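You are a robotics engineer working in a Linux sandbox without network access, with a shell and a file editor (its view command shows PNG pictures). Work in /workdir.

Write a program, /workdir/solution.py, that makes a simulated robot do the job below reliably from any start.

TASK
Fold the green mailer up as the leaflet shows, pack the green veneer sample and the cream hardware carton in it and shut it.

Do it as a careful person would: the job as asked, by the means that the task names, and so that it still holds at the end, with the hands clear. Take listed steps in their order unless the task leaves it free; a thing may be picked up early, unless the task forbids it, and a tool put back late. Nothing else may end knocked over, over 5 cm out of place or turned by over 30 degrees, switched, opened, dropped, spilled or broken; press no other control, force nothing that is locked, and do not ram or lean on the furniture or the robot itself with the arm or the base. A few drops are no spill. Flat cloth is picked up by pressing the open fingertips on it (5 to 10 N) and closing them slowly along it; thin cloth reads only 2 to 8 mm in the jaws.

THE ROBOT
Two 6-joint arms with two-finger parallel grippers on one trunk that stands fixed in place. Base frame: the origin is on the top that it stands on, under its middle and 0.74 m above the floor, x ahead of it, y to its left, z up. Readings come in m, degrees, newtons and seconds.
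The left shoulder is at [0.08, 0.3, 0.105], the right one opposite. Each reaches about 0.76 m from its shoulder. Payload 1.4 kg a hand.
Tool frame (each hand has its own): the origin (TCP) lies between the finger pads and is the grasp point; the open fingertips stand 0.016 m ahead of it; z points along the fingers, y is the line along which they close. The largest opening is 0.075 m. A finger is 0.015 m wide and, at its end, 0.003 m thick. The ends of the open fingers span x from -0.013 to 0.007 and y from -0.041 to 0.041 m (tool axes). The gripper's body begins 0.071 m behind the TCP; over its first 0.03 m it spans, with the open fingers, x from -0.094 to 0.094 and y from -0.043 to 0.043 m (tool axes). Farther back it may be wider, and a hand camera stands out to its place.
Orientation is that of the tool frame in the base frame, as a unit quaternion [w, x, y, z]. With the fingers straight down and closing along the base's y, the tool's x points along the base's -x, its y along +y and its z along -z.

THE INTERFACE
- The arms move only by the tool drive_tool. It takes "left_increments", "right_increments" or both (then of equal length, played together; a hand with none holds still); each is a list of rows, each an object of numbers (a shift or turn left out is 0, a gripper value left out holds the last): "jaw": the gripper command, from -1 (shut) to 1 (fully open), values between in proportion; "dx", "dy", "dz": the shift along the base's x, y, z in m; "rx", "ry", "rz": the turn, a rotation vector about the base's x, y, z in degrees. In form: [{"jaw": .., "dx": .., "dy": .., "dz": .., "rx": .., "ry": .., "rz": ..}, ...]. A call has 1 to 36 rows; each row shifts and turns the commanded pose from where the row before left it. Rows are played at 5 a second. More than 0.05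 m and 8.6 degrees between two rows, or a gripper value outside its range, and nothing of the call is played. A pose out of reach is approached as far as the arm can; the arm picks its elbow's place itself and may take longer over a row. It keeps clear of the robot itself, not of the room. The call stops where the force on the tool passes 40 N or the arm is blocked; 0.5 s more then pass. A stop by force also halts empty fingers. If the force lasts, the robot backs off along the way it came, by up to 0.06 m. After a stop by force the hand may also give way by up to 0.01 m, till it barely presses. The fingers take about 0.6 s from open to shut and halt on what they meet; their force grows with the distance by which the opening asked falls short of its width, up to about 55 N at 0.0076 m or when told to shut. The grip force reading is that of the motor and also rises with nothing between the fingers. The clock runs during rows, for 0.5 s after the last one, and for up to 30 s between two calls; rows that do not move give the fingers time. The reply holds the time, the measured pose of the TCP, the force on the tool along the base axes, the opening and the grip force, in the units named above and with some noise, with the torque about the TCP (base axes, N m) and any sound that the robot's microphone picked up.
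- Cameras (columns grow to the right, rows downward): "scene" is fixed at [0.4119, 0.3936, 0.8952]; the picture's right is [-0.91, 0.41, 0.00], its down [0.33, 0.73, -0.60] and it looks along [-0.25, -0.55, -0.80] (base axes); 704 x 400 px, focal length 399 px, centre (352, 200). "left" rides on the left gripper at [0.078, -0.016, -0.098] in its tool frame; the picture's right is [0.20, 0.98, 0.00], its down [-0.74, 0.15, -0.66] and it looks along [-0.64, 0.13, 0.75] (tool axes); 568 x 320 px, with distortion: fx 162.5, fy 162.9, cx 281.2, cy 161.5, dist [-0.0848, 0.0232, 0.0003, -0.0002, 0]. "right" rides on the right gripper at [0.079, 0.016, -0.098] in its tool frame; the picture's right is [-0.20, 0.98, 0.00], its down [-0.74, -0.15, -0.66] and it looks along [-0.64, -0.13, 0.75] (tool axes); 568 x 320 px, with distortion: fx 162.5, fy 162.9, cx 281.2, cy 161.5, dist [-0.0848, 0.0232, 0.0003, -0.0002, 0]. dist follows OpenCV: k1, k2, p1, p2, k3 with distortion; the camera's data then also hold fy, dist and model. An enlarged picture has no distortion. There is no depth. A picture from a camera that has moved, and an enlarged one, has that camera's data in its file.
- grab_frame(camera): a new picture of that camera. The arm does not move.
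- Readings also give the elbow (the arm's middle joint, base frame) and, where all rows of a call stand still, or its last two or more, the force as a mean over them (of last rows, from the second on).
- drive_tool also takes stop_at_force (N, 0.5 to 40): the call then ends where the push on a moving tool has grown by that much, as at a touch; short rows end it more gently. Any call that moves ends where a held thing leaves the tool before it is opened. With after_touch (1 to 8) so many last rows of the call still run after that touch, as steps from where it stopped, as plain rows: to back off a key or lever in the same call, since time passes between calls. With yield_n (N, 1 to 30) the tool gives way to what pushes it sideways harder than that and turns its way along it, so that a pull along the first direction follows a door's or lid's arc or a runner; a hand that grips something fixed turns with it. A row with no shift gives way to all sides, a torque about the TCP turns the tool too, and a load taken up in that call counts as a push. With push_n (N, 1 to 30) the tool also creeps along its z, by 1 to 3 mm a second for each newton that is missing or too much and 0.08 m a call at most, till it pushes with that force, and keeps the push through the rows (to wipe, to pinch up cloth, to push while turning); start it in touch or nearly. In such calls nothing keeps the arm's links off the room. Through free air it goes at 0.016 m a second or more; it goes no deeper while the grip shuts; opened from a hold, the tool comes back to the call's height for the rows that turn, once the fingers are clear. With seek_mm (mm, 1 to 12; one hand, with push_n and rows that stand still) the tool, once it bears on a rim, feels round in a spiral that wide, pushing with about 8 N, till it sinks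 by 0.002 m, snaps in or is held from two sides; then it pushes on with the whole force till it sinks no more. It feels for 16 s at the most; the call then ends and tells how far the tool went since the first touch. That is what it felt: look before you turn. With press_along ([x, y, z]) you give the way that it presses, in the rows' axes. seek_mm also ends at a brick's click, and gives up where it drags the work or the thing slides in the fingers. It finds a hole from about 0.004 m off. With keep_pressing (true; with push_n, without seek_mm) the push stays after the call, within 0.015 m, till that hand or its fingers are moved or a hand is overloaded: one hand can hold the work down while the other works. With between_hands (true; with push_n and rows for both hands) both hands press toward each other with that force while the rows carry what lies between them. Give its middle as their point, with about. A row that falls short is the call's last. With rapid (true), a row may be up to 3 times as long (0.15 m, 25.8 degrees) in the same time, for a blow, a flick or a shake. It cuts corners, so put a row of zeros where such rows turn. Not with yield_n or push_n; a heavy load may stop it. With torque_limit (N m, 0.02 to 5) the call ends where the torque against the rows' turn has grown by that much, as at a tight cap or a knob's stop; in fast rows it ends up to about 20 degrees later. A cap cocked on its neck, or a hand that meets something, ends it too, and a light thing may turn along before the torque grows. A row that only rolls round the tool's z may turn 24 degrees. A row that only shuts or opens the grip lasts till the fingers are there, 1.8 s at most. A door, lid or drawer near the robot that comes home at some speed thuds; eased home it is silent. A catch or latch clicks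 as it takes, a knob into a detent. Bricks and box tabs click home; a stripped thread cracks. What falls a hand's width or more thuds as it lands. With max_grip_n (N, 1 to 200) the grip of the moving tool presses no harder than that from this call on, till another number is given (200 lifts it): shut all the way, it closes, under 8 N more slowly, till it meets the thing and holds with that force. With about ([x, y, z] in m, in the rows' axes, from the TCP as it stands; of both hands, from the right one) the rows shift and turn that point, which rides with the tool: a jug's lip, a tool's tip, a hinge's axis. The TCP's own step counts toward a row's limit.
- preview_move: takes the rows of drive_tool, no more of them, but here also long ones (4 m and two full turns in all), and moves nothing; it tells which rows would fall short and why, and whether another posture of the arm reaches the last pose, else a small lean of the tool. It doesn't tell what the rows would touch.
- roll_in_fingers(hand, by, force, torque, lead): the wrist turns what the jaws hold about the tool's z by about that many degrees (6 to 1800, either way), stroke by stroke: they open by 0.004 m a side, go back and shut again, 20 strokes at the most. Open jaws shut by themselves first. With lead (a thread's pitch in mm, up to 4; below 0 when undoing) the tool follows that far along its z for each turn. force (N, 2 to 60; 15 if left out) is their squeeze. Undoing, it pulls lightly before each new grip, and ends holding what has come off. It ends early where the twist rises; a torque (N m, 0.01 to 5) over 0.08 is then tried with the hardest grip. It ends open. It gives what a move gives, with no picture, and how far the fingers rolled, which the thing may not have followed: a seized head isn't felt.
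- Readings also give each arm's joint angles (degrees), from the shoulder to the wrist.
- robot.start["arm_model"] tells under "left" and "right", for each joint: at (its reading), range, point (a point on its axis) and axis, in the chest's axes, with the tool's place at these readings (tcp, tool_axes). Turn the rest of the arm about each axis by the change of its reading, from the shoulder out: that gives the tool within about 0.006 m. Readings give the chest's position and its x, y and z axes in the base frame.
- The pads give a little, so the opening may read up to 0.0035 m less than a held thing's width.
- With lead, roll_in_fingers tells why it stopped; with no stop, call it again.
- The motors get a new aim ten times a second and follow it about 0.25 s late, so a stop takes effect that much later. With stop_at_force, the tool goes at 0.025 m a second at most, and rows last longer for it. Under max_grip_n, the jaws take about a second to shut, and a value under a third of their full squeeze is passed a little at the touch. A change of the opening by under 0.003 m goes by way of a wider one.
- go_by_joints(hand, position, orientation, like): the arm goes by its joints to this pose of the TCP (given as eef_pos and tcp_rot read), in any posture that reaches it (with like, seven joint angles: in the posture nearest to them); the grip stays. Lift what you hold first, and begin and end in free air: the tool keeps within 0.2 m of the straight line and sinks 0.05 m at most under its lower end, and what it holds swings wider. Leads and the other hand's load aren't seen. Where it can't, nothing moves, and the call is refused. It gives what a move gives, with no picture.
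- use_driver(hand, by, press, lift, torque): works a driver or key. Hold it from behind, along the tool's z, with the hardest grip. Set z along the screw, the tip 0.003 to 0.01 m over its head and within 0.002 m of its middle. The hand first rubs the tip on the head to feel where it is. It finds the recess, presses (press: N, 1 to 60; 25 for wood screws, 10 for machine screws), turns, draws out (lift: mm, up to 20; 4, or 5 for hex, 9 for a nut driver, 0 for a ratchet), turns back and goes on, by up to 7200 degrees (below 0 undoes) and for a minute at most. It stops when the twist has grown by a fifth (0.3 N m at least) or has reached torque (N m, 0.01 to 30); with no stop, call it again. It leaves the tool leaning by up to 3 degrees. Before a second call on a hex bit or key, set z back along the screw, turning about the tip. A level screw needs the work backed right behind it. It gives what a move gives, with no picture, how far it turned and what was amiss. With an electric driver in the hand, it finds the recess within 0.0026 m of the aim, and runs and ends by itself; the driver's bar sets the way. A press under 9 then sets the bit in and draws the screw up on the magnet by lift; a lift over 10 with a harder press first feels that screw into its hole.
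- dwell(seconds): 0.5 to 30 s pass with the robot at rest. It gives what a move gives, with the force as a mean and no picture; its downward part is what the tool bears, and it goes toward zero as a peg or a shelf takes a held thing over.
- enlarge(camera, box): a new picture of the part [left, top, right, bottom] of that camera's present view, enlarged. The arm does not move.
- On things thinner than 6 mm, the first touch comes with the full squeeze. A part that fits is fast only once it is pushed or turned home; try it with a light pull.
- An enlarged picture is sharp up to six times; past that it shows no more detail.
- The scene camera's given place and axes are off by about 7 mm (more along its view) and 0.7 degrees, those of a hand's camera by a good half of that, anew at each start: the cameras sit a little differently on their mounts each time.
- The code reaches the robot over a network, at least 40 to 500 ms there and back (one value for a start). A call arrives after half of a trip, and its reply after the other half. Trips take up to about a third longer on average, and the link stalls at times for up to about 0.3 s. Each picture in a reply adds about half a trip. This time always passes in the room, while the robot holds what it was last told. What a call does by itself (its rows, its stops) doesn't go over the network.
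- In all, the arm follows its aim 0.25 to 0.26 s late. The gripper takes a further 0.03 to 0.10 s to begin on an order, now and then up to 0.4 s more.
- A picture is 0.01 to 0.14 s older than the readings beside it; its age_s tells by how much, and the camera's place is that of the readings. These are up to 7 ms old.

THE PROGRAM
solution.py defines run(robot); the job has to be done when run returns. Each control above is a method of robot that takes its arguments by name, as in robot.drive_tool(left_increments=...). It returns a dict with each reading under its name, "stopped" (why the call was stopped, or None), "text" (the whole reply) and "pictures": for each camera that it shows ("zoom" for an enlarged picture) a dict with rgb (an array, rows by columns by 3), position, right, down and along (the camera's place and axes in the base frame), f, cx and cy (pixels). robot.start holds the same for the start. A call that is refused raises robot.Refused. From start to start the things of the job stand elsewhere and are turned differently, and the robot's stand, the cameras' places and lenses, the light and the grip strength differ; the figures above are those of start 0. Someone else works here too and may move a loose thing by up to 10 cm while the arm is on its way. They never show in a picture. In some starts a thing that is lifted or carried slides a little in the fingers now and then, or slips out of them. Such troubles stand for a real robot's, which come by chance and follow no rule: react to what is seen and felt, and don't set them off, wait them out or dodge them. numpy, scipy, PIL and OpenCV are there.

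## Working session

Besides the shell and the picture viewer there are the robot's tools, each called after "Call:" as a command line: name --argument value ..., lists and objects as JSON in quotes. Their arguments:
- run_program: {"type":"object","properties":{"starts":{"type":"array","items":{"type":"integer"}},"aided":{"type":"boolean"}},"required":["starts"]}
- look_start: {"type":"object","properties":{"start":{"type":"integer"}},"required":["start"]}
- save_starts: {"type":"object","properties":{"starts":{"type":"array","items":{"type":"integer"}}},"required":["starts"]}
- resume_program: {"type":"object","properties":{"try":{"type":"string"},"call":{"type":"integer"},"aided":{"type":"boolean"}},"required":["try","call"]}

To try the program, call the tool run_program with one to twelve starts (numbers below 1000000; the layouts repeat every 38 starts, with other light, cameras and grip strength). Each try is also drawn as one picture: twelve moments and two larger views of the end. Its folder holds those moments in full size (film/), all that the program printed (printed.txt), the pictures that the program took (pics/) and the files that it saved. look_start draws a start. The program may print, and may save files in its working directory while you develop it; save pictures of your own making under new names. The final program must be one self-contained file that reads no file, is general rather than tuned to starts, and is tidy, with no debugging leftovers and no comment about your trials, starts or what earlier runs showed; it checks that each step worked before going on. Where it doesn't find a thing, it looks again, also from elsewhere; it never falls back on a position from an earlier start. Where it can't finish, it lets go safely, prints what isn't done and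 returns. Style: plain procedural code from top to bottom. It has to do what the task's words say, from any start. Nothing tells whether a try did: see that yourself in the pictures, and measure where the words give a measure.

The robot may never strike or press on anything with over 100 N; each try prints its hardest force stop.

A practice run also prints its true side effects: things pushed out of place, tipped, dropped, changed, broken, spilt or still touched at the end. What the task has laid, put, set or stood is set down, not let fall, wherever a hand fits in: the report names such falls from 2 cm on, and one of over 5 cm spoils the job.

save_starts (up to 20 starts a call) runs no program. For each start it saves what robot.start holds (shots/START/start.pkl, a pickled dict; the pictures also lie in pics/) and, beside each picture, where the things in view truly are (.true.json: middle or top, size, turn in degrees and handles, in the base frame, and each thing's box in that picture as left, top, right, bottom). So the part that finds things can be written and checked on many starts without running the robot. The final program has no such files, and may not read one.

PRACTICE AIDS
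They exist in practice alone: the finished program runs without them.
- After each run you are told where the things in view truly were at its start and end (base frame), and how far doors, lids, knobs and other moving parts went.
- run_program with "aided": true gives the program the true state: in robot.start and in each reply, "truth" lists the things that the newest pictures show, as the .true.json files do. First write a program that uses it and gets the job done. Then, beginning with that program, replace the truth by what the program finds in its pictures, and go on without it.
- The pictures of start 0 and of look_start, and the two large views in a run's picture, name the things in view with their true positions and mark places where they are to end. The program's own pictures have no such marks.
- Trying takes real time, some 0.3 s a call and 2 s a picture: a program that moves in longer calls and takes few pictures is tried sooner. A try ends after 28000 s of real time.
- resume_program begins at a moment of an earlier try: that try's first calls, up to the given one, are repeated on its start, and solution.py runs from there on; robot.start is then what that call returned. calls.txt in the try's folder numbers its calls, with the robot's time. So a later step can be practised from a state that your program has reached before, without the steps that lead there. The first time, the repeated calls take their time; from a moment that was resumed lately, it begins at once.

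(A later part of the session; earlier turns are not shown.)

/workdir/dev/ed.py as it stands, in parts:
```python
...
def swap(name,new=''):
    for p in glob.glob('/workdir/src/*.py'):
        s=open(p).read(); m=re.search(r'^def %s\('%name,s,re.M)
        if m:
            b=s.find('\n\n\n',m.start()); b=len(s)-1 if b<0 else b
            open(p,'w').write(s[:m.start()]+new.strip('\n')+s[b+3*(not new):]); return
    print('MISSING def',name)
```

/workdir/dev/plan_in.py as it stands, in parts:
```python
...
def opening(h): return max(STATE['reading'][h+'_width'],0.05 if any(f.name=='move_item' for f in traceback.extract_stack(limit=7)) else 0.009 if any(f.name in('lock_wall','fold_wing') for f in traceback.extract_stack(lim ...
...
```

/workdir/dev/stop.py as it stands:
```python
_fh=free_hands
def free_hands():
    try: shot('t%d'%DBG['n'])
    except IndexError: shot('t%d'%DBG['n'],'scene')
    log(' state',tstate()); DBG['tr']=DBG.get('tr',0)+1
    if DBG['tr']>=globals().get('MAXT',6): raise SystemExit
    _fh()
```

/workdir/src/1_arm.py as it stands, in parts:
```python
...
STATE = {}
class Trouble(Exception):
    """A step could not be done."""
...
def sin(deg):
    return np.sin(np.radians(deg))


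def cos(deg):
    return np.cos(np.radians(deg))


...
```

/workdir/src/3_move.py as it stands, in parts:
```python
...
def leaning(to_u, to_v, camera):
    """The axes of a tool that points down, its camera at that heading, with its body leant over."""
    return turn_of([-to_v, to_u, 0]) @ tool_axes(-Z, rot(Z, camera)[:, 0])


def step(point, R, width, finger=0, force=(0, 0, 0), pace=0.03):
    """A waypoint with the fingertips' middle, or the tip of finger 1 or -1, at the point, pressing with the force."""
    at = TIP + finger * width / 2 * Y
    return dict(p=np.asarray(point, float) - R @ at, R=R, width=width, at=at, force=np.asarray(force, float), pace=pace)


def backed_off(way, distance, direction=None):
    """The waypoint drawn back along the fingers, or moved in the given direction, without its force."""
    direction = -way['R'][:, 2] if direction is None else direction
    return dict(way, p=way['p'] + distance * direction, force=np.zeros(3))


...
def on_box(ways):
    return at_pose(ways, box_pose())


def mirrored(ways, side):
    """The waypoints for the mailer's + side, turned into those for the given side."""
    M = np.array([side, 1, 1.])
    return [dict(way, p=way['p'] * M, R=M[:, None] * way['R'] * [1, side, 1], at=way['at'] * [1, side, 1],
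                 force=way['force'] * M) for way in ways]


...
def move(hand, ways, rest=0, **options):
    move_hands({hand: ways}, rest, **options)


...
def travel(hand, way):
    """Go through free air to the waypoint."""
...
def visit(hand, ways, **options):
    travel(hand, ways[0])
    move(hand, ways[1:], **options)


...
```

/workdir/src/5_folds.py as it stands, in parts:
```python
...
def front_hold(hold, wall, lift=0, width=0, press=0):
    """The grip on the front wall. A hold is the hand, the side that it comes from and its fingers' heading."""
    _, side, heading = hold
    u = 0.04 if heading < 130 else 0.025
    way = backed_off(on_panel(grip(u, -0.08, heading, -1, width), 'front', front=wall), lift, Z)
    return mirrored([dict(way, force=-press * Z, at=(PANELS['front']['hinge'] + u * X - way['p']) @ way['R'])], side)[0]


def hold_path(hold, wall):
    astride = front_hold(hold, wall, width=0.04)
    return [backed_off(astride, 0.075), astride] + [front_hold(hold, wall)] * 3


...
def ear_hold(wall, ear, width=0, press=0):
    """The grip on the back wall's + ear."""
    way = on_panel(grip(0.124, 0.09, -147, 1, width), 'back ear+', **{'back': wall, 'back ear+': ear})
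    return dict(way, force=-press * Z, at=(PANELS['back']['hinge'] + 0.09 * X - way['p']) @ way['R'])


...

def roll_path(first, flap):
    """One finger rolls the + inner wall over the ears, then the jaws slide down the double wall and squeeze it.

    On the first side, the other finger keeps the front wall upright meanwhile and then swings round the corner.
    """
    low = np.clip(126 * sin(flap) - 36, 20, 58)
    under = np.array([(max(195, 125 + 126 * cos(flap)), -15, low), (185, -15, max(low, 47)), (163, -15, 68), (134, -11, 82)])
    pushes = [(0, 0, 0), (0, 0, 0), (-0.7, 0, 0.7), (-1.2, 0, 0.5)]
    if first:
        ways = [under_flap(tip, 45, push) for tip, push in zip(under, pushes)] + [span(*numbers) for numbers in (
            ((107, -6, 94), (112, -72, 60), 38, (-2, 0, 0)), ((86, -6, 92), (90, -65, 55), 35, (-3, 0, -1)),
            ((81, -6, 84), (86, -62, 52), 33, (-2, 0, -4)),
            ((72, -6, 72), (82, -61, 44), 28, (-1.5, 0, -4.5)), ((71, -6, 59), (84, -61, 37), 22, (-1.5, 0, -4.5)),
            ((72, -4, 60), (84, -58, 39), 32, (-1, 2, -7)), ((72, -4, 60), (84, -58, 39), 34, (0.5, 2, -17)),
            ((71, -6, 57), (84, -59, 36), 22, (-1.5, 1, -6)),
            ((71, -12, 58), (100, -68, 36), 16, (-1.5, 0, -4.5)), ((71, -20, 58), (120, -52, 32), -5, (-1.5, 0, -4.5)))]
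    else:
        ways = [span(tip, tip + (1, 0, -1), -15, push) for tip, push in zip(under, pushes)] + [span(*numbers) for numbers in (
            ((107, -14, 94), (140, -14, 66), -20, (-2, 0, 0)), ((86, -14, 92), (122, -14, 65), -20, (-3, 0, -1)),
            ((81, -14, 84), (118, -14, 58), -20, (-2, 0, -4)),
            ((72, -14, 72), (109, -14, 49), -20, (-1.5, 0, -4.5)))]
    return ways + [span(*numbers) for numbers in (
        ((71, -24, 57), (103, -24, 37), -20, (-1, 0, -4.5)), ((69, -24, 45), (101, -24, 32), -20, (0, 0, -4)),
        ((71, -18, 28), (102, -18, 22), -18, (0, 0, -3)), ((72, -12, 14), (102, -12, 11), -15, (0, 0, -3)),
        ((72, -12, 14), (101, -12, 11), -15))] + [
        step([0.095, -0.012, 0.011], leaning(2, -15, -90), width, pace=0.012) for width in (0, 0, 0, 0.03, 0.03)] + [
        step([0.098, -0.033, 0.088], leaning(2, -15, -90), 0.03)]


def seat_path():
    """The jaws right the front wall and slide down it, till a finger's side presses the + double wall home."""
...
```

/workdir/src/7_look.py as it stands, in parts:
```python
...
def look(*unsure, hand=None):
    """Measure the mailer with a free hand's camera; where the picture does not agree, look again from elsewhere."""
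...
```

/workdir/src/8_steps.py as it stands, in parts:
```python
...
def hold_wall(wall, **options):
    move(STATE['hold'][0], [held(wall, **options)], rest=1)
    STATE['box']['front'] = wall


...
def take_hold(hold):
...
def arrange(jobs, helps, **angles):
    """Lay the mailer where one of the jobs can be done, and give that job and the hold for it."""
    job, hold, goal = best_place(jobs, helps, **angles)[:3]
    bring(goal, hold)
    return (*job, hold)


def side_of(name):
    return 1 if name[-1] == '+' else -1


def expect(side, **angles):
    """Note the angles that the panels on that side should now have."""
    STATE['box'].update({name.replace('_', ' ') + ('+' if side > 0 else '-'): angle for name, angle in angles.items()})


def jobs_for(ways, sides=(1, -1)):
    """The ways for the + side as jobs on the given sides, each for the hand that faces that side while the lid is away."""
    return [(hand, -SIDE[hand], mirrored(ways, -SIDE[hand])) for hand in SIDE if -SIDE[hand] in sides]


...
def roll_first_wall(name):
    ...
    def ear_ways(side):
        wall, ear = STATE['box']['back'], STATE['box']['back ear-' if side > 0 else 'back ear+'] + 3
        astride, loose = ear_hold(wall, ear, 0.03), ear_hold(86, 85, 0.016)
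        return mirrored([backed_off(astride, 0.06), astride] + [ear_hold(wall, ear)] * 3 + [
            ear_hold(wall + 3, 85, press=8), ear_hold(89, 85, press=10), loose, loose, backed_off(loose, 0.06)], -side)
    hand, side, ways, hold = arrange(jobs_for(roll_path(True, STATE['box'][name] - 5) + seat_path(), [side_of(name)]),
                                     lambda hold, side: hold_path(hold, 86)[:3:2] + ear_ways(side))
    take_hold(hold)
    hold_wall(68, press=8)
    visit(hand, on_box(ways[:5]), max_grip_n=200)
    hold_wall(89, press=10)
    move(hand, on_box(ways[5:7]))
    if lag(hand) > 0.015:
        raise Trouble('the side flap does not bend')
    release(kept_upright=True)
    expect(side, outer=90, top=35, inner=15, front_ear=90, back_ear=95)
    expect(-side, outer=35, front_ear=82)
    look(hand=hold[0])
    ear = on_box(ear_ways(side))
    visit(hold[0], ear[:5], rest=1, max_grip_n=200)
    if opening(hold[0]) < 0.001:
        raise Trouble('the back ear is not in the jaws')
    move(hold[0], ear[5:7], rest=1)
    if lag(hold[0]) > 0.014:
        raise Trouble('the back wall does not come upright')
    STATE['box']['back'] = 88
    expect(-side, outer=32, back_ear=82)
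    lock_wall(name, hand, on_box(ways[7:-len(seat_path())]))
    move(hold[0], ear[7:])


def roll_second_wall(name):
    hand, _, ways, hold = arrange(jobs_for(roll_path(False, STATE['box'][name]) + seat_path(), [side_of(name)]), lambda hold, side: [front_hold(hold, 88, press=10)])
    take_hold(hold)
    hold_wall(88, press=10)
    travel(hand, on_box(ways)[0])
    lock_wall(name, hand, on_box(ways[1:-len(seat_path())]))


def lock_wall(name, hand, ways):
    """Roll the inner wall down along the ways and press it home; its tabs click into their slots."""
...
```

```bash
cd /workdir && ./ed <<'E'
sub('5',"""            ((72, -4, 60), (84, -58, 39), 32, (-1, 2, -7)), ((72, -4, 60), (84, -58, 39), 34, (0.5, 2, -17)),
            ((71, -6, 57), (84, -59, 36), 22, (-1.5, 1, -6)),
""","""            ((72, -2, 60), (84, -60, 39), 32, (-1, 0, -11)), ((72, -2, 60), (82, -46, 43), 32, (-1, 1, -13), 0.004),
            ((72, -2, 60), (82, -46, 43), 32, (-1, 1, -15)), ((71, -6, 57), (84, -61, 36), 22, (-1.5, 0, -6)),
""","""        step([0.095, -0.012, 0.011], leaning(2, -15, -90), width, pace=0.012) for width in (0, 0, 0, 0.03, 0.03)] + [
        step([0.098, -0.033, 0.088], leaning(2, -15, -90), 0.03)]
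""","""        step([0.095, -0.012, 0.011], leaning(2, -15, -90), 0, pace=0.012)] * 3


def latch_path():
    \"\"\"The jaws slide up the + double wall, grip its top lightly and rub the inner wall down into its slots.\"\"\"
    stages = [(-12, 11, 12, 3), (-12, 52, 12, 0)] + [(-12, 52, 0, 0)] * 5 + [(-12, 47, 0, 21)] * 2 + [(-12, 47, 30, 3), (-25, 92, 30, 0)]
    return [step(np.array([95, v, z]) / 1000, leaning(0, -15, -90), width / 1000, 0, -press * Z, 0.012) for v, z, width, press in stages]
""","On the first side, the other finger keeps the front wall upright meanwhile and then swings round the corner.",
"On the first side, the other finger rights the front wall while the top crease is pressed, and then swings round the corner.")
sub('8',"""    hand, side, ways, hold = arrange(jobs_for(roll_path(True, STATE['box'][name] - 5) + seat_path(), [side_of(name)]),
                                     lambda hold, side: hold_path(hold, 86)[:3:2] + ear_ways(side))
""","""    path = roll_path(True, STATE['box'][name] - 5)
    hand, side, _, hold = arrange(jobs_for(path + latch_path() + seat_path(), [side_of(name)]),
                                  lambda hold, side: hold_path(hold, 86)[:3:2] + ear_ways(side))
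    ways = mirrored(path, side)
""","on_box(ways[7:-len(seat_path())])","on_box(ways[7:])")
swap('roll_second_wall','''def roll_second_wall(name):
    path = roll_path(False, STATE['box'][name])
    hand, side, _, hold = arrange(jobs_for(path + latch_path() + seat_path(), [side_of(name)]), lambda hold, side: [front_hold(hold, 88, press=10)])
    take_hold(hold)
    hold_wall(88, press=10)
    ways = on_box(mirrored(path, side))
    travel(hand, ways[0])
    lock_wall(name, hand, ways[1:])
''')
swap('lock_wall','''def lock_wall(name, hand, ways):
    """Roll the inner wall down along the ways and press it home; its tabs click into their slots."""
    STATE['clicks'] = 0
    move(hand, ways, max_grip_n=200)
    if not 0.006 < opening(hand) < 0.014:
        raise Trouble('the side wall has not rolled over')
    move(hand, on_box(mirrored(latch_path(), side_of(name))), max_grip_n=9)
    expect(side_of(name), outer=90, top=90, inner=90, front_ear=90, back_ear=90)
    for _ in range(2):
        visit(hand, on_box(mirrored(seat_path(), side_of(name))), max_grip_n=200)
        if STATE['clicks']:
            return STATE['locked'].append(name)
    raise Trouble('the tabs have not clicked home')
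''')
E
cat > tmp/x.py <<'E'
MAXT=3
_m0=main
def main():
    name='outer+'; hand='right'; side=1
    ways=roll_path(True,40)
    STATE['box']['back'] = 88
    expect(-side, outer=32, back_ear=82)
    lock_wall(name, hand, on_box(ways[7:]))
    loose=ear_hold(86, 85, 0.016)
    move('left',on_box(mirrored([loose,loose,backed_off(loose,.06)],-1)))
    look(name, hand=STATE['worker'])
    _m0()
E
./mk dev/real.py dev/res.py dev/stop.py tmp/x.py; cat src/7_look.py src/8b_items.py
```

```text
# ---------------------------------------------------------------- looking

def choose_rest(hand):
    """A posture with the hand high and out of the way."""
    q = lattice((-40, -25, -60, -85, 0), (-30, -15, -50, 0), [105], [75], [90], [0])
    STATE['rest'][hand] = q[np.minimum(arm_room(hand, q, OPEN), 0.035).argmax()]


def rest(hand):
    if abs(STATE['command'][hand] - STATE['rest'][hand]).max() > 3:
        travel(hand, way_at(hand, STATE['rest'][hand]))


def viewpoints(hand, target, farthest=0.45, steepest=60):
    """Some postures in free air from which the hand's camera sees the target past the fingers."""
    distance, heading, tilt, roll, aside = STATE['chance'].uniform([farthest / 2 + 0.01, 0, 0, 0, -30], [farthest, 360, steepest, 360, 30], (6000, 5)).T
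    sight = rot(Z, heading) @ rot(Y, tilt) @ rot(Z, roll) @ tool_axes(-Z, X)
    R = sight @ rot(X, aside) @ rot(Y, 14)
    q = true_inverse(hand, target - distance[:, None] * sight[:, :, 2] - R @ STATE['mount'][hand][0], R)
    q = q[joint_room(q) > 8][:600]
    return q[arm_room(hand, q, OPEN, STATE['box'], arm_balls(OTHER[hand], joints(OTHER[hand]), OPEN)) > 0.025][:80]


def imagined(hand, q):
    """The hand's camera as it would be in the posture."""
    balls = np.vstack([POST, arm_balls(hand, q, OPEN), arm_balls(OTHER[hand], joints(OTHER[hand]), OPEN)])
    return hand_camera(dict(STATE['camera'][hand], q=q, robot=balls))


def insight(cam, free):
    """How much a picture from the camera would tell about the free values."""
    frames = panel_frames(STATE['box'])
    outline = outline_in_view(frames, cam)
    J = np.hstack(edge_motion(frames, cam, list(free), *outline)) * np.r_[list(free.values()), cam['sigma']] / slack(cam, outline[1])[:, None]
    return -np.log(np.diag(np.linalg.inv(0.05 * J.T @ J + np.eye(J.shape[1])))[:len(free)] + 0.002).sum()


def go_to_best(hand, q, scores):
    for i in np.argsort(scores)[::-1][:6]:
        if route(hand, q[i], OPEN):
            return travel(hand, way_at(hand, q[i]))
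    raise Trouble('the %s hand finds no place to look from' % hand)


def mailer_views(hand):
    return viewpoints(hand, put(np.array([[0, 0.01, 0.05 * sin(STATE['box']['back'])]]), box_pose())[0])


def close_up():
    """The scene camera's enlarged picture of the mailer, in a list that is empty where it is out of view."""
    cam = dict(STATE['camera']['scene'], p=STATE['scene'][0], R=STATE['scene'][1])
    uv, size = project(cam, rim_points(panel_frames(STATE['box']))), cam['rgb'].shape[1::-1]
    low, high = np.clip([uv.min(0) - 22, uv.max(0) + 22], 0, size).astype(int).tolist()
    if min(np.subtract(high, low)) < 30:
        return []
    return [view_of('scene', STATE['robot'].enlarge(camera='scene', box=low + high)['pictures']['zoom'])]


def measure(cams, unsure=()):
    """Fit the mailer to the pictures; the unsure panels may stand at any angle. Gives how well the pictures agree."""
    free = dict({name: 8 if name in unsure else 2 for name in NAMES[1:] if abs(STATE['box'][name]) > 3 or name in unsure + ('lid',)},
                x=0.006, y=0.006, yaw=2.5)
    before, best = STATE['box'], -1
    for names, far in ((unsure, False), (unsure + POSE, False), (unsure + POSE, True), (tuple(free), False)):
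        box, fitted, _ = fit_box(match_green(before, cams, names, far), cams, free, (10, 6, 4, 3, 3))
        if agreement(fitted) > best:
            STATE['box'], best = box, agreement(fitted)
        if best > 0.7 and names != unsure:
            break
    return best


def look(*unsure, hand=None):
    """Measure the mailer with a free hand's camera; where the picture does not agree, look again from elsewhere."""
    hand = OTHER[STATE['hold'][0]] if STATE['hold'] else hand or nearer_hand(box_pose())
    free, cams, before = dict(dict.fromkeys(unsure, 15), x=0.006, y=0.006, yaw=2.5), [], STATE['box']
    for enough in (0.68, 0.62, 0.5):
        q = mailer_views(hand)
        away = abs(q - STATE['command'][hand]).max(1, initial=0)
        merits = [insight(imagined(hand, posture), free) for posture in q] + np.minimum(away, 90) / (15 if cams else -60)
        with suppress(Trouble):
            go_to_best(hand, q, merits)
        cams = [snap(hand)] + cams + close_up() * (not cams)
        STATE['box'] = before
        if measure(cams, unsure) > enough:
            return
    raise Trouble('the mailer does not look as expected')


def nearer_hand(place):
    return 'left' if place[1] > 0 else 'right'


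def calibrate(hand, count):
    """Look at the mailer from several postures, to find it and the arm's errors."""
    for _ in range(count):
        used = [cam['q'] for cam, *_ in STATE['sightings'] if cam['name'] == hand]
        q = mailer_views(hand)
        sight = np.array([len(outline_in_view(panel_frames(STATE['box']), imagined(hand, posture))[0]) for posture in q])
        novelty = np.min([np.linalg.norm((q - old) * [1, 1, 1, 1, 1, 0.5], axis=1) for old in used], 0) if used else 1
        go_to_best(hand, q, sight * novelty)
        cam = dict(snap(hand), sigma=[0.01] * 3 + [4] * 3)
        box = match_green(STATE['box'], [cam], POSE)
        box, (fitted,), doubt = fit_box(box, [cam], dict(front=4 if box['front'] > 3 else 0.1, back=0.1))
        if agreement([fitted]) > 0.5:
            R, t = panel_frames(box)['base']
            STATE['sightings'].append((cam, len(STATE['places']) - 1, (fitted['p'] - t) @ R, R.T @ fitted['R'], doubt[2:, 2:]))
            STATE['places'] = list(solve_errors(STATE['sightings'], STATE['places']))
            STATE['box'] = lying_at(STATE['places'][-1], box)


def find_mailer():
    """Find the blank and the leaflet, then set the arms' and the scene camera's errors right."""
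    STATE['camera'] = {name: view_of(name, picture) for name, picture in STATE['robot'].start['pictures'].items()}
    blanks, leaflets = [], []
    for turn in range(2):
        cam = snap('scene') if turn else STATE['camera']['scene']
        blanks.append(find_blank(cam))
        seen, score = max(blanks, key=lambda found: found[1])
        leaflets.append(find_leaflet(cam, seen))
        STATE.update(box=lying_at(seen, FLAT), leaflet=max(leaflets, key=lambda found: found[1])[0], places=[seen])
        STATE['table'] = find_table([cam, STATE['camera']['scene']])
        for hand in SIDE:
            choose_rest(hand)
            rest(hand)
    if score < 0.25:
        raise Trouble('the mailer is not in view')
    close = close_up()
    for hand in (nearer_hand(seen), OTHER[nearer_hand(seen)]):
        calibrate(hand, 5)
        rest(hand)
    R, t = panel_frames(match_green(lying_at(seen, FLAT), close, POSE))['base']
    turn = rot(Z, STATE['box']['yaw']) @ R.T
    p = box_pose() * [1, 1, 0] + turn @ (cam['p'] - t)
    fitted = fit_box(STATE['box'], [dict(close[0], p=p, R=turn @ cam['R'], pivot=p, sigma=[0.007] * 3 + [0.7] * 3)], {})[1][0]
    STATE['scene'] = fitted['p'], fitted['R']
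    cams = [dict(view, p=fitted['p'], R=fitted['R']) for view in (cam, STATE['camera']['scene'])]
    STATE['leaflet'] = max((find_leaflet(view, box_pose()) for view in cams), key=lambda found: found[1])[0]
    STATE['table'] = find_table(cams + [hand_camera(view) for view, *_ in STATE['sightings']])


def in_sight(cam, points):
    """Which points on the table the camera sees well."""
    uv, ray = project(cam, points), points - cam['p']
    sharp = cam['fx'] * -ray[:, 2] / (ray * ray).sum(1) > 220
    within = (ray @ cam['R'][:, 2] > 0.05) & (uv > 12).all(1) & (uv < np.subtract(cam['rgb'].shape[1::-1], 12)).all(1)
    return sharp & within & ~hidden_by(cam['robot'], cam['p'], points) & (panel_hits(panel_frames(STATE['box']), cam['p'], points) > 1).all(0)


def locate(name, hand=None):
    """Look for the item, first where it was last seen, till two pictures agree on where it lies."""
    release()
    spots = lattice(np.arange(-0.3, 0.8, 0.02), np.arange(-0.9, 0.9, 0.02), [0.016])
    reach = np.min([np.linalg.norm(spots - foot_of(arm), axis=1) for arm in SIDE], 0)
    spots = spots[(on_table(spots) > -0.05) & (leaflet_distance(spots) > 0.01) & (reach < 0.76) & (reach > 0.08)
                  & (card_distance(panel_frames(STATE['box']), spots) > 0.025)]
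    unseen = spots[(on_table(spots) > 0) & (seen_from('leaflet', spots)[1] < 0.05)]
    guess = STATE['items'].get(name, STATE['last seen'].get(name))
    near = box_pose() + rot(Z, STATE['leaflet'][2]) @ [0.38 if name == 'hardware carton' else -0.38, 0.06, 0] if guess is None else guess
    for _ in range(16):
        if guess is None and not len(unseen):
            break
        target = unseen[np.linalg.norm(unseen[:, :2] - near[:2], axis=1).argmin()] if guess is None else guess * [1, 1, 0]
        eye = hand if hand and guess is not None else nearer_hand(target)
        q = viewpoints(eye, target) if guess is None else viewpoints(eye, target, 0.33, 55)
        wanted = unseen if guess is None else put(lattice(np.linspace(-0.09, 0.09, 7), np.linspace(-0.06, 0.06, 5), [0.016]), guess)
        unseen = unseen[np.linalg.norm(unseen - target, axis=1) > 0.05]
        try:
            go_to_best(eye, q, [in_sight(imagined(eye, posture), wanted).sum() for posture in q])
        except Trouble:
            guess = None
            continue
        cam = snap(eye)
        unseen = unseen[~in_sight(cam, unseen)]
        found = find_item(cam, name, spots[in_sight(cam, spots)])
        if found is not None and guess is not None and np.hypot(*(found - guess)[:2]) < 0.012 and abs(sin(found[2] - guess[2])) < 0.15:
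            STATE['items'][name] = STATE['last seen'][name] = np.r_[found[:2], found[2] + 180 * round((guess[2] - found[2]) / 180)]
            return
        guess = found
    raise Trouble('the %s is not to be found' % name)


def lies_in_mailer(name, hand, top):
    """Look into the mailer: does it show the item's colour at that height, teal for the veneer and cream for the carton?"""
    points = put(lattice(np.linspace(-0.035, 0.035, 8), np.linspace(-0.015, 0.015, 4), [top]), box_pose())
    q = viewpoints(hand, points.mean(0), 0.36, 50)
    go_to_best(hand, q, [in_sight(imagined(hand, posture), points).sum() - abs(posture - joints(hand)).max() / 40 for posture in q])
    cam = snap(hand)
    colours = sample(cam['rgb'], project(cam, points[None]))[0, in_sight(cam, points)]
    card = cam['rgb'][greenness(cam['rgb']) > 0.12]
    if not len(colours) or not len(card):
        return False
    bluer = colours[:, 2] > colours[:, 1] * (np.median(card[:, 2] / card[:, 1]) + 0.07)
    return np.mean(bluer if name == 'veneer sample' else greenness(colours) < 0.05) > 0.4


# ---------------------------------------------------------------- the items

def grasp(turn, lean):
    """The grip across an item's middle, in its own axes."""
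    return step([0, 0, 0.003], rot(Z, turn) @ leaning(lean, 0, 0), 0)


def pick_path(shut):
    astride = dict(shut, width=OPEN)
    return [backed_off(astride, 0.05), dict(astride, pace=0.015)] + [shut] * 5 + [backed_off(shut, 0.035, Z)]


def put_path(shut, floor, over):
    """The item goes down from the height over onto the floor; the jaws open and rise again."""
    down = backed_off(shut, floor, Z)
    loose = dict(down, width=0.062)
    return [backed_off(shut, over, Z), backed_off(down, 0.01, Z), dict(down, pace=0.005), down, loose, loose, backed_off(loose, over - floor, Z)]


def free_spots(name, poses, margin):
    """Which poses leave the item on the table and clear of the robot and the other things."""
    corners = put(lattice([-0.5, 0, 0.5], [-0.5, 0.5], [0]) * ITEMS[name], poses)
    others = np.vstack([item_balls(), POST[:1], [[*foot_of(hand)[:2], 0, 0.04 + margin] for hand in SIDE]])
    return np.min([on_table(corners).min(-1), leaflet_distance(corners).min(-1) - margin,
                   card_distance(panel_frames(STATE['box']), corners).min(-1) - margin,
                   ball_gap(with_radii(corners, [margin] * 6), others)], 0) > 0


def grips_on(name):
    """The hands and grips that reach the item, with their room. Where it lies too cramped, it is first drawn out."""
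    grips = list(product(SIDE, (0, 180), (0, 15, 30, -15, -30)))
    for _ in range(3):
        pose = STATE['last seen'][name] = STATE['items'].pop(name)
        shifts = lattice(*[np.arange(-8, 9) * 0.02] * 2, [0])
        poses = pose + np.vstack([0 * Z, shifts[free_spots(name, pose + np.linspace(0.3 * shifts, shifts, 4), 0.003).all(0)]])
        rooms = np.array([room_at(hand, pick_path(grasp(turn, lean)), poses, 15) for hand, turn, lean in grips])
        if rooms[:, 0].max() > 3:
            STATE['items'][name] = pose
            return [(*option, room) for option, room in zip(grips, rooms[:, 0]) if room > 3]
        goal = poses[(rooms.max(0) - 80 * np.linalg.norm(poses - pose, axis=1)).argmax()]
        if (goal == pose).all():
            break
        drag(ITEMS[name] * Z, pose, goal)
        STATE['items'][name] = goal
        locate(name)
    raise Trouble('no hand can grip the %s' % name)


def carry(hand, way):
    """Carry the item to the waypoint, and keep it low as far as the mailer allows."""
    low = dict(way, p=np.r_[way['p'][:2], min(way['p'][2], STATE['way'][hand]['p'][2])])
    line = np.linspace(STATE['command'][hand], postures(hand, [low])[0], 15)
    to_mailer = card_distance(panel_frames(STATE['box']), true_forward(hand, line)[0])
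    count = np.cumprod(np.minimum(to_mailer - 0.08, arm_room(hand, line, OPEN, STATE['box'])) > 0.015).sum()
    if count > 2:
        travel(hand, way_at(hand, line[count - 1], 0))
    move(hand, [backed_off(STATE['way'][hand], max(0, way['p'][2] - STATE['way'][hand]['p'][2]), Z)])
    travel(hand, way)


def move_item(name, hand, shut, ways):
    """Take the item from the table and set it down by the ways. Where that fails, it goes back to its place."""
    pose = STATE['items'].pop(name)
    pick = at_pose(pick_path(shut), pose)
    visit(hand, pick[:-1], max_grip_n=35)
    if abs(opening(hand) - ITEMS[name][1]) > 0.005:
        raise Trouble('the %s is not in the jaws' % name)
    STATE['grips'] = {hand: ITEMS[name][1] - 0.007}
    try:
        move(hand, pick[-1:])
        carry(hand, ways[0])
        move(hand, ways[1:4])
    except Trouble:
        STATE['grips'] = {}
        if abs(opening(hand) - ITEMS[name][1]) < 0.005:
            move(hand, [backed_off(STATE['way'][hand], max(0, ways[0]['p'][2] - STATE['way'][hand]['p'][2]), Z) | {'width': 0}])
            visit(hand, at_pose(put_path(shut, 0, 0.085), pose))
        STATE['last seen'][name] = np.r_[STATE['way'][hand]['p'][:2], pose[2]]
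        raise
    STATE['grips'] = {}
    move(hand, ways[4:])


def put_aside(name, track):
    """Lay the item aside if it is near the blank's track or where the hands will work."""
    work = np.linspace(track[-1, :2], [0.24, 0], 8)
    frames = panel_frames(FLAT)

    def distance(poses):
        seen = (poses[:, None] - track) * [1, 1, 0]
        to_blank = card_distance(frames, np.einsum('nki,kij->nkj', seen, rot(Z, track[:, 2]))).min(1) - 0.1
        return 1000 * np.minimum(np.minimum(to_blank, 0.5 * (np.linalg.norm(poses[:, None, :2] - work, axis=2).min(1) - 0.43)), 0.02)
    if name in STATE['items'] and distance(STATE['items'][name][None])[0] > -10:
        return
    if name not in STATE['items']:
        locate(name)
    spots = lattice(np.arange(-0.3, 0.7, 0.03), np.arange(-0.84, 0.85, 0.03), range(0, 360, 45))
    options, pose = grips_on(name), STATE['items'].pop(name)
    spots = spots[free_spots(name, spots, 0.035)]
    merit, best, choice = distance(spots) - 20 * np.linalg.norm(wrapped(spots - pose) * [1, 1, 0.001], axis=1), distance(pose[None])[0] + 15, None
    for hand, turn, lean, room in options:
        behind_post = (spots[:, 0] < 0.13) & (spots[:, 1] * SIDE[hand] < 0.33)
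        room = room_at(hand, put_path(grasp(turn, lean), 0, 0.045)[::3], spots, min(room, 12) * ~behind_post)
        scores = merit + 3 * (room - 12) - abs(lean) / 10 - 999 * (room <= 0)
        if scores.max() > best:
            best, choice = scores.max(), (hand, grasp(turn, lean), spots[scores.argmax()])
    STATE['items'][name] = pose
    if choice:
        hand, shut, spot = choice
        rest(OTHER[hand])
        move_item(name, hand, shut, at_pose(put_path(shut, 0, 0.045), spot))
        STATE['items'][name] = spot


def put_in(name):
    """Set the item into the mailer, on what is there already."""
    if name not in STATE['items']:
        locate(name)
    floor = CARD + sum(ITEMS[other][2] for other in STATE['packed'])
    options = grips_on(name)
    options = [option for option in options if option[3] >= min(5, max(room for *_, room in options))]
    jobs = [(hand, (turn, lean), put_path(grasp(turn + flip, lean), floor, 0.085))
            for hand, turn, lean, _ in options if lean >= min(0, max(option[2] for option in options)) for flip in (0, 180)]
    hand, (turn, lean), ways, _ = arrange(jobs, lambda hold, side: [])
    release()
    look(hand=hand)
    rest(OTHER[hand])
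    locate(name, hand)
    STATE['worker'] = hand
    move_item(name, hand, grasp(turn, lean), on_box(ways))
```

Call:
resume_program --try "065_start2" --call 276 --aided true

```text
start 2: the program ran to its end; ended at 782 s after 57 calls; force stops 0; side effects: sample box front is still touched; sample box left front ear is still touched; picture: runs/069_start2/film.png
truly, at the start (base frame, m): green mailer middle [0.264, 0.195, 0.002], turned 115.0 degrees; green veneer sample middle [0.274, -0.167, 0.008], turned -130.0 degrees; green mailer inside top [0.261, 0.193, 0.003], turned 115.0 degrees; cream hardware carton middle [0.192, 0.609, 0.009], turned -129.0 degrees; green mailer front wall middle [0.343, 0.231, 0.002], turned to 0.0 degrees (shut 90.0, open 0.0); green mailer right front ear middle [0.291, 0.34, 0.002], turned to -0.0 degrees (shut 90.0, open 0.0); green mailer left front ear middle [0.393, 0.122, 0.002], turned to -0.0 degrees (shut 90.0, open 0.0); green mailer right outer wall middle [0.21, 0.312, 0.002], turned to -0.0 degrees (shut 90.0, open 0.0); green mailer right wall top middle [0.196, 0.342, 0.002], turned to 0.0 degrees (shut 90.0, open 0.0); green mailer right inner wall middle [0.181, 0.372, 0.002], turned to 0.0 degrees (shut 90.0, open 0.0); green mailer left outer wall middle [0.319, 0.078, 0.002], turned to -0.0 degrees (shut 90.0, open 0.0); green mailer back wall middle [0.185, 0.158, 0.002], turned to -0.0 degrees (shut 90.0, open 0.0); green mailer left wall top middle [0.333, 0.047, 0.002], turned to 0.0 degrees (shut 90.0, open 0.0); green mailer right back ear middle [0.136, 0.267, 0.002], turned to 0.0 degrees (shut 90.0, open 0.0); green mailer left inner wall middle [0.347, 0.017, 0.002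], turned to 0.0 degrees (shut 90.0, open 0.0); green mailer left back ear middle [0.237, 0.05, 0.002], turned to 0.0 degrees (shut 90.0, open 0.0)
truly, at the end (base frame, m): green mailer middle [0.308, -0.121, 0.002], turned -80.0 degrees; green veneer sample middle [-0.026, 0.449, 0.008], turned -44.0 degrees; green mailer inside top [0.312, -0.121, 0.003], turned -80.0 degrees; cream hardware carton middle [0.192, 0.609, 0.009], turned -129.0 degrees; green mailer left front ear middle [0.26, -0.033, 0.031], turned to 88.9 degrees (shut 90.0, open 0.0); green mailer left outer wall middle [0.287, 0.005, 0.008], turned to 12.6 degrees (shut 90.0, open 0.0); green mailer front wall middle [0.252, -0.131, 0.032], turned to 88.4 degrees (shut 90.0, open 0.0); green mailer left back ear middle [0.327, -0.009, 0.032], turned to 58.4 degrees (shut 90.0, open 0.0); green mailer left wall top middle [0.281, 0.038, 0.016], turned to -0.8 degrees (shut 90.0, open 0.0); green mailer right inner wall middle [0.323, -0.211, 0.033], turned to 88.9 degrees (shut 90.0, open 0.0); green mailer right outer wall middle [0.325, -0.218, 0.032], turned to 89.5 degrees (shut 90.0, open 0.0); green mailer right wall top middle [0.324, -0.215, 0.063], turned to 90.4 degrees (shut 90.0, open 0.0); green mailer left inner wall middle [0.276, 0.07, 0.019], turned to -5.8 degrees (shut 90.0, open 0.0); green mailer right back ear middle [0.357, -0.209, 0.033], turned to 89.5 degrees (shut 90.0, open 0.0); green mailer back wall middle [0.366, -0.111, 0.032], turned to 85.4 degrees (shut 90.0, open 0.0); green mailer left lid wing middle [0.354, -0.002, 0.118], turned to 0.1 degrees (shut 90.0, open 0.0)
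truly, parts that move: green mailer front wall turns from 90 (shut) to 0 (open) degrees: 0 at the start, 0 to 88.4 on the way, 88.4 at the end; green mailer right front ear turns from 90 (shut) to 0 (open) degrees: -0 at the start, -0 to 90 on the way, 89.5 at the end; green mailer left front ear turns from 90 (shut) to 0 (open) degrees: -0 at the start, -0 to 89.5 on the way, 88.9 at the end; green mailer right outer wall turns from 90 (shut) to 0 (open) degrees: -0 at the start, -0 to 90.4 on the way, 89.5 at the end; green mailer right wall top turns from 90 (shut) to 0 (open) degrees: 0 at the start, 0 to 91.5 on the way, 90.4 at the end; green mailer right inner wall turns from 90 (shut) to 0 (open) degrees: 0 at the start, 0 to 109.7 on the way, 88.9 at the end; green mailer left outer wall turns from 90 (shut) to 0 (open) degrees: -0 at the start, -0 to 31.1 on the way, 12.6 at the end; green mailer back wall turns from 90 (shut) to 0 (open) degrees: -0 at the start, -0 to 88.9 on the way, 85.4 at the end
Roll second wall (outer-): the side wall has not rolled over.
Roll second wall (outer-): the side wall has not rolled over.
Roll second wall (outer-): the side wall has not rolled over.
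```

```bash
cd /workdir && ./lt 69 2 0-600
```

```text
.282 lo691 r[3 -7 -1]F[-1 -1 1]w8 B=89 t+=70 i+=110 w+=19 fe-=71; .283 lo694 r[0 0 -3]F[1 0 -1]w30 t+=74 i+=105 w+=22 be-=82; ! 285 heard: click, click; .285 lo697 r[1 0 -4]F[0 0 0]w30 F=87 t+=91 i+=89 o-=14 fe-=66; .286 ma084 l[0 1 -3]F[1 0 0]w16 be-=73; l#289 r 0.79 M33,3,-69 e-1,2,-1 ~o-32 ~fe-82; >#289 roll_second_wall outer-; plan l13(30,-10,-78) 1 125; .292 ta483 r[1 2 2]F[0 0 0]w2; .293 br500 r[-1 7 1]F[0 0 1]w2; l#296 l 0.62 M30,-10,-78 e-1,1,0 ~fe-82; l#299 l 0.86 M30,-10,-78 e-1,1,0 ~fe-82; .300 ro682 r[0 5 0]F[-1 1 10]w2; .302 lo691 l[-7 2 1]F[-1 0 1]w0 B=86 o-=10 t-=-1 i-=-6 fe-=60 be-=58; TROUBLE#302 the side wall has not rolled over roll_second_wall>lock_wall; state; .306 le518 l[-1 -1 -3]F[0 -1 0]w20 fe-=64; .307 re473 r[-1 1 1]F[0 -2 -2]w40; l#310 r 0.83 M31,-12,-80 e1,1,0 ~fe-82 ~be-82; >#310 roll_second_wall outer-; plan l13(31,-12,-79) 1 125; .313 ta483 r[2 1 2]F[0 -1 1]w2; .314 ro682 r[3 0 0]F[1 0 9]w2; .317 lo691 l[-1 -3 -1]F[1 0 0]w2 fe-=89; TROUBLE#317 the side wall has not rolled over roll_second_wall>lock_wall; state; .321 le518 l[-1 3 -2]F[0 0 0]w22 fe-=67; .322 re473 r[0 -3 -2]F[-1 -1 -1]w40; l#325 r 0.91 M31,-12,-80 e0,1,0 ~o-8 ~fe-82 ~be-82; >#325 roll_second_wall outer-; plan l13(31,-12,-80) 1 125; .328 ta483 r[-1 0 0]F[-1 0 2]w2; .329 ro682 r[1 0 -1]F[2 1 11]w2; .332 lo691 l[0 -1 1]F[2 -1 2]w2 o-=13 fe-=89; TROUBLE#332 the side wall has not rolled over roll_second_wall>lock_wall; state; END#333 t782 real236 F88 B85 L0 T-1 o+90 t+90 i+89 fe+90 be+90 w+23 o-13 t--1 i--6 fe-89 be-58 w-0; cpu18 dwell 1:1 grab_ 8:8 drive 36:189 enlar 8:6 go_by 4:7
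```

```bash
cd /workdir && ./lt 65 2 218-251; echo; grep -h "o-=" runs/059_start26/log.txt runs/06[012]_start26/log.txt | sed 's/  */ /g; s/[lr]\[.*\]w[0-9]*//' | cut -c1-110 | tr '\n' ';'; echo; grep -h "o[-+]=" runs/064_start31/log.txt | sed 's/  */ /g; s/[lr]\[.*\]w[0-9]*//' | cut -c1-110 | head -12| tr '\n' ';'; cat src/6_plan.py
```

```text
l#218 l 0.82 M31,12,-84 e1,-1,0 ~be-67; >#218 raise_flap outer-; plan l13(32,11,-78) 1 125; .220 br493 r[-3 3 -1]F[-1 0 1]w2 F=68 B=55; l#223 l 0.85 M32,11,-78 e0,-1,0; .225 ra628 l[1 -1 1]F[0 0 0]w0; .226 ra629 r[4 -3 -7]F[1 -2 -1]w2 tilt34 F=37; .227 ra630 l[-4 3 -2]F[-4 3 -1]w0 tilt33 B=52; .228 ra631 l[-3 3 -4]F[-1 -1 -1]w0 F=55 o-=19 t-=10 i-=9; .229 ra632 l[0 1 0]F[1 0 1]w0 B=49 o-=49 t-=1 i-=1; l#232 l 0.85 M32,10,-78 e-1,-2,-1; >#232 raise_flap outer+; plan r13(32,11,-72) -1 100; .233 re466 r[-2 2 0]F[-2 1 0]w40; l#237 l 0.88 M32,10,-78 e0,0,-1; .239 ta476 l[3 1 2]F[0 1 0]w2 F=68 o-=42 fe-=64; .240 br493 l[3 1 1]F[-1 0 0]w2; l#243 r 0.81 M32,11,-72 e1,1,-1; .245 ra628 r[-1 1 2]F[1 0 0]w0; .246 ra629 l[-3 -2 -5]F[0 1 0]w2 tilt35 F=36 fe-=60; .247 ra630 r[5 3 -5]F[2 0 0]w0 tilt34; .248 ra631 r[4 4 -3]F[2 -1 0]w0 F=55 o+=18 t+=11 i+=10; .249 ra632 r[-2 0 1]F[-1 -1 0]w0 o+=46 t+=1 i+=1


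 .229 ra601  tilt31 F=40 o-=3; .230 ra602  F=55 o-=16 t-=11 i-=10; .231 ra603  B=39 o-=47 t-=1 i-=1 fe-=59; .236 br464  F=67 o-=39; .250 ra601  tilt32 F=39 o+=3; .251 ra602  F=55 o+=20 t+=10 i+=9; .252 ra603  o+=49 t+=1 i+=1; .256 ro617  F=68 o-=36; .258 ro618  o+=89 fe+=89 be+=89; .259 ro619  F=88 o-=8; .261 re437  o-=12; .269 lo647  F=82 o+=93 t+=6 i+=107 fe+=118 o-=18;# ---------------------------------------------------------------- choosing where the mailer should lie

HOLDS = list(product(SIDE, (1, -1), (125, 100, 135)))
PLACES = lattice(np.arange(0.12, 0.53, 0.015), np.arange(-0.42, 0.43, 0.015), range(-198, 20, 6))


def wrapped(change):
    """A change of pose, with its turn taken the short way round."""
    return change - 360 * np.round(change / 360 * Z)


def room_at(hand, ways, poses, room=30.0, other=None):
    """For each pose of the ways, the arm's least room on them: in degrees at a joint or in millimetres round the arm."""
    room, turns = np.zeros(len(poses)) + room, rot(Z, poses[:, 2])
    for exact, way in product((False, True), ways):
        live = np.flatnonzero(room > 0)
        if not len(live):
            break
        p, R = turns[live] @ way['p'] + poses[live] * [1, 1, 0], turns[live] @ way['R']
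        if exact:
            q = true_inverse(hand, p, R)
            room[live] = np.min([room[live], joint_room(q), joint_room(pressing(hand, q, way['at'], turns[live] @ way['force'])),
                                 1000 * arm_room(hand, q, way['width'], other=other)], 0)
        else:
            room[live[joint_room(inverse(hand, p, R)) < -3]] = 0
    return room


def mailer_room(poses):
    """For each pose, how far (mm) the mailer keeps from the things round it and, with more care, its weight from the table's edge."""
    rim = rim_points(panel_frames(lying_at(0 * Z, STATE['box'])))[::6]
    points = with_radii(put(rim, poses), [0.012] * len(rim))
    feet = [[*foot_of(hand)[:2], z, 0.055] for hand in SIDE for z in (0.03, 0.1)]
    return 1000 * np.min([leaflet_distance(points[..., :3]).min(-1) - 0.012, ball_gap(points, item_balls()),
                          ball_gap(points[..., rim[:, 2] > 0.015, :], np.vstack([POST[:8], feet])),
                          0.22 * (on_table(put(np.array([[0, 0.06, 0], [0, -0.02, 0]]), poses)).min(-1) - 0.012)], 0)


def gap_between(hand, ways, other_ways, poses, shape):
    """For each pose, the least gap (mm) between the two arms on their ways, and between their links and the mailer."""
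    turns, middles, arms = rot(Z, poses[:, 2])[:, None], poses[:, None] * [1, 1, 0], []
    for arm, path in ((hand, ways), (OTHER[hand], other_ways))[:1 + bool(other_ways)]:
        p, R = (np.array([way[key] for way in path if 'alone' not in way]) for key in 'pR')
        arms.append(arm_balls(arm, true_inverse(arm, put(p, poses), turns @ R), 0))
    links = np.concatenate(arms, 1)[:, :, 20:]
    card = card_distance(panel_frames(lying_at(0 * Z, shape)), (links[..., :3] - middles[:, None]) @ turns, NAMES[:5]) - links[..., 3]
    apart = ball_gap(*(balls.reshape(len(poses), -1, 4) for balls in arms)) if other_ways else 1
    return 1000 * np.minimum(apart - 0.008, card.min((1, 2)) + 0.01)


def best_of(places, jobs, helps, angles):
    """The job (hand, side, ways), the other hand's hold and the mailer's pose that leave the arms the most room, and that room.

    helps(hold, side) gives the ways of the other hand; the angles are those of panels that the job takes out of the arms' way.
    """
    change = wrapped(places - box_pose())
    poses = box_pose() + np.vstack([0 * Z, change])
    effort = np.r_[-1.5, 12 * np.hypot(*change.T[:2]) + 0.02 * abs(change[:, 2])]
    best, choice = -99, None
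    for hand, side, ways in jobs:
        room = room_at(hand, ways, poses, 13)
        room[room > 0] = np.minimum(room[room > 0], 2 * mailer_room(poses[room > 0]))
        for hold in (hold for hold in HOLDS if hold[0] != hand):
            other_ways = helps(hold, side)
            both = room_at(hold[0], hold_path(hold, easy_wall())[:3:2] + other_ways, poses, room)
            toll = effort + (hold != STATE['hold']) + 2 * (hold[1] == side) + 1.5 * (hold[2] != 125) + 999 * (both <= 0)
            for batch in np.array_split(np.argsort(toll - both)[:400], min(20, len(poses))):
                if both[batch[0]] - toll[batch[0]] > best:
                    least = np.minimum(both[batch], gap_between(hand, ways, other_ways, poses[batch], dict(STATE['box'], **angles)))
                    scores = least - toll[batch] - 999 * (least <= 0)
                    if scores.max() > best:
                        best, choice = scores.max(), ((hand, side, ways), hold, poses[batch[scores.argmax()]], least[scores.argmax()])
    return choice


def best_place(jobs, helps, **angles):
    """Like best_of, first among the places nearby and then ever farther."""
    away = np.linalg.norm(wrapped(PLACES - box_pose()) * [1, 1, 0.002], axis=1)
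    for places, enough in ((PLACES[away < 0.07], 10), (PLACES[::5], 10), (PLACES, 0)):
        choice = best_of(places, jobs, helps, angles)
        if choice and choice[3] > enough:
            return choice
    raise Trouble('there is no place where both hands reach the mailer')


def hold_room(poses):
    """For each of the mailer's poses and each hold, the arm's room while the other arm rests."""
    resting = {hand: arm_balls(hand, STATE['rest'][hand], OPEN) for hand in SIDE}
    return np.stack([room_at(hold[0], hold_path(hold, easy_wall())[:3:2], poses, other=resting[OTHER[hold[0]]]) for hold in HOLDS], -1)


def easy_wall():
    """The angle at which the front wall is held while the mailer is moved."""
    return 88 if STATE['locked'] else 68


def next_stroke(goal, last_hold):
    """The hold for the next stroke on the mailer's way to the goal, the number of poses that it lasts, and the whole way."""
    start, rng = box_pose(), np.random.default_rng(0)
    change = wrapped(goal - start)
    least, choice = 50, None
    for count, enough in ((1, 2.5), (100, 4.5), (500, 50)):
        changes = change - np.outer(np.arange(count) % 2, Z) * 360 * np.sign(change[2]) * (abs(change[2]) > 100)
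        corners = start + np.linspace(0, 1, 4)[:, None, None] * changes
        corners[1:3, 1:] += (rng.normal(size=(count - 1, 3)) + rng.normal(size=(2, count - 1, 3))) * [0.035, 0.05, 15]
        length = (np.linalg.norm(np.diff(corners, axis=0) * [1, 1, 0.004], axis=2)).sum(0)
        steps = int(np.median(length) / 0.075) + 1
        tracks = np.concatenate([np.linspace(a, b, steps, endpoint=False) for a, b in zip(corners, corners[1:])] + [corners[3:]])
        clear = mailer_room(tracks)
        free = (clear >= min(0, clear[0, 0]) - 1).all(0)
        if not free.any():
            continue
        tracks, length = tracks[:, free], length[free]
        room = hold_room(tracks.reshape(-1, 3))
        toll = np.where(room > 0, np.exp(-abs(room) / 3), 99).reshape(len(tracks), -1, len(HOLDS))
        to_go, swaps = toll[-1] + [last_hold not in (None, hold) for hold in HOLDS], []
        for here in toll[-2::-1]:
            stay = here + to_go
            to_go = np.minimum(stay, 1 + 3 * here + (stay + 2 * here).min(1, keepdims=True))
            swaps.insert(0, to_go < stay)
        cost = stay + length[:, None] + [hold != STATE['hold'] for hold in HOLDS]
        track, k = np.unravel_index(cost.argmin(), cost.shape)
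        if cost.min() < least:
            least, choice = cost.min(), (HOLDS[k], ([swap[track, k] for swap in swaps[1:]] + [True]).index(True) + 2, tracks[:, track])
        if least < enough:
            return choice
    raise Trouble('there is no way to slide the mailer to where it is needed')
```

```bash
cd /workdir && for r in 060 061 062; do grep -h -e "o-=" -e "^>" -e TROUBLE runs/${r}_start26/log.txt | sed 's/  */ /g; s/[lr]\[.*\]w[0-9]*//' | cut -c1-90 | head -24 | tr '\n' ';'; echo; done; ls dev; python3 -c "import mujoco; print(mujoco.__version__)"
```

```text
>#269 roll_second_wall outer+;TROUBLE#306 the side wall has not rolled over roll_second_wall>lock_wall;
>#269 roll_second_wall outer+;>#288 pack ;>#312 pack ;>#336 fold_wing wing-;>#346 fold_wing wing+;TROUBLE#366 the mailer does not look as expected look;
>#340 fold_wing wing-;>#354 fold_wing wing+;>#373 shut_lid ;
base0.py
base1.py
base2.py
body.py
cal26.py
e1.py
e10.py
e11.py
e12.py
e2.py
e3.py
e4.py
e5.py
e6.py
e7.py
e8.py
e9.py
ed.py
h.py
insist.py
items.py
kin.py
lib.py
looks.py
mock.py
model.py
mont.py
opt.py
plan.py
plan_in.py
real.py
res.py
sh.py
slow.py
stop.py
titems.py
x.py
x1.py
x2.py
x2b.py
x3.py
x4.py
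x5.py
x6_lid.py
3.10.0
```

```bash
cd /workdir && ./lt 59 26 235-270 | sed 's/F\[[^]]*\]//g' | cut -c1-1500; echo; ./lt 60 26 269-306| sed 's/F\[[^]]*\]//g' | cut -c1-1100; echo; ./lt 61 26 269-288| sed 's/F\[[^]]*\]//g'
```

```text
>#269 roll_second_wall outer+; plan r13(29,5,-102) -1 125

>#269 roll_second_wall outer+; plan r13(29,5,-102) -1 125; .272 mo873 l[0 1 1]w2 fe-=0 be-=0; .273 mo873 l[2 1 1]w2; l#276 r 0.54 M29,3,-103 e1,2,0 be-=90 ~fe-89; .277 mo873 l[0 0 -1]w2; .280 mo877 r[0 -4 -2]w0 o+=15 t+=-2 i+=-2 fe+=70 be+=72; .282 mo877 r[-3 -1 5]w0; .284 mo877 r[-4 -2 6]w0; .286 mo877 r[-6 -3 8]w43; .288 mo877 r[10 -10 -17]w45; .290 mo877 r[15 -11 -19]w43; .292 mo877 r[16 -10 -19]w38; .294 mo877 r[19 -9 -17]w35; .296 mo877 r[11 -7 -9]w32 be+=69; .298 mo877 r[10 -11 -3]w30 o+=0 fe+=73 be+=57; .300 mo877 r[8 -9 -2]w29 o+=4 fe+=76; .302 mo877 r[2 -4 0]w2 o+=9 fe+=89; .304 mo877 r[2 -5 0]w2; .306 mo877 r[2 -5 0]w2; TROUBLE#306 the side wall has not rolled over roll_second_wall>lock_wall

>#269 roll_second_wall outer+; plan r13(26,8,-96) -1 125; .272 ta363 l[0 0 1]w2 fe-=0 be-=0; .273 br380 l[3 4 1]w2; l#276 r 0.53 M26,6,-97 e-1,2,1 fe-=90 be-=90; .277 ro548 l[1 1 0]w2; .279 lo556 r[1 -7 3]w9 B=86 o+=90 t+=71 i+=109 fe+=90 be+=90; .280 lo559 r[0 -3 -2]w30 t+=76 i+=104; ! 282 heard: click, click; .282 lo563 r[-1 -3 0]w30 t+=87 i+=93; l#285 r 0.49 M26,6,-97 e2,0,-1; l#288 r 0.57 M26,6,-97 e3,1,0; >#288 pack
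```

```bash
cd /workdir && ./ed <<'E'
sub('5',"def roll_path(first, flap):","def roll_path(first):","""    low = np.clip(126 * sin(flap) - 36, 20, 58)
    under = np.array([(max(195, 125 + 126 * cos(flap)), -15, low), (185, -15, max(low, 47)), (163, -15, 68), (134, -11, 82)])
    pushes = [(0, 0, 0), (0, 0, 0), (-0.7, 0, 0.7), (-1.2, 0, 0.5)]
""","""    entry = [(222, -15, 42), (198, -15, 40), (188, -15, 54)] if first else [(240, -15, 16), (213, -15, 9), (200, -15, 50)]
    under = np.array(entry + [(165, -15, 68), (134, -11, 82)])
    pushes = [(0, 0, 0), (0, 0, 0), (0, 0, 0.5), (-0.7, 0, 0.7), (-1.2, 0, 0.5)]
""","((72, -2, 60), (82, -46, 43), 32, (-1, 1, -15)), ((71, -6, 57), (84, -61, 36), 22, (-1.5, 0, -6)),",
"((72, -2, 58), (82, -45, 41), 32, (-1, 1, -15), 0.001), ((71, -6, 57), (84, -61, 36), 22, (-1.5, 0, -6)),",
"[(-12, 52, 0, 0)] * 5 + [(-12, 47, 0, 21)] * 2","[(-12, 52, 0, 0)] * 6 + [(-12, 47, 0, 22)] * 4")
sub('8',"roll_path(True, STATE['box'][name] - 5)","roll_path(True)","roll_path(False, STATE['box'][name])","roll_path(False)","on_box(ways[:5]), max_grip_n=200)\n    hold_wall(89","on_box(ways[:6]), max_grip_n=200)\n    hold_wall(89","ways[5:7]))\n    if lag","ways[6:8]))\n    if lag","on_box(ways[7:]))","on_box(ways[8:]))",
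"    move(hold[0], ear[7:])\n","    move(hold[0], ear[7:])\n    expect(-side, outer=16, front_ear=68, back_ear=72)\n","expect(-side, outer=35, front_ear=82)","expect(-side, outer=29, front_ear=75)","expect(-side, outer=32, back_ear=82)","expect(-side, back_ear=82)")
sub('tmp/x.py',"roll_path(True,40)","roll_path(True)","ways[7:]","ways[8:]","    look(name","    expect(-side, outer=16, front_ear=68, back_ear=72)\n    look(name")
E
./mk dev/real.py dev/res.py dev/stop.py tmp/x.py
```

```text
(no output)
```

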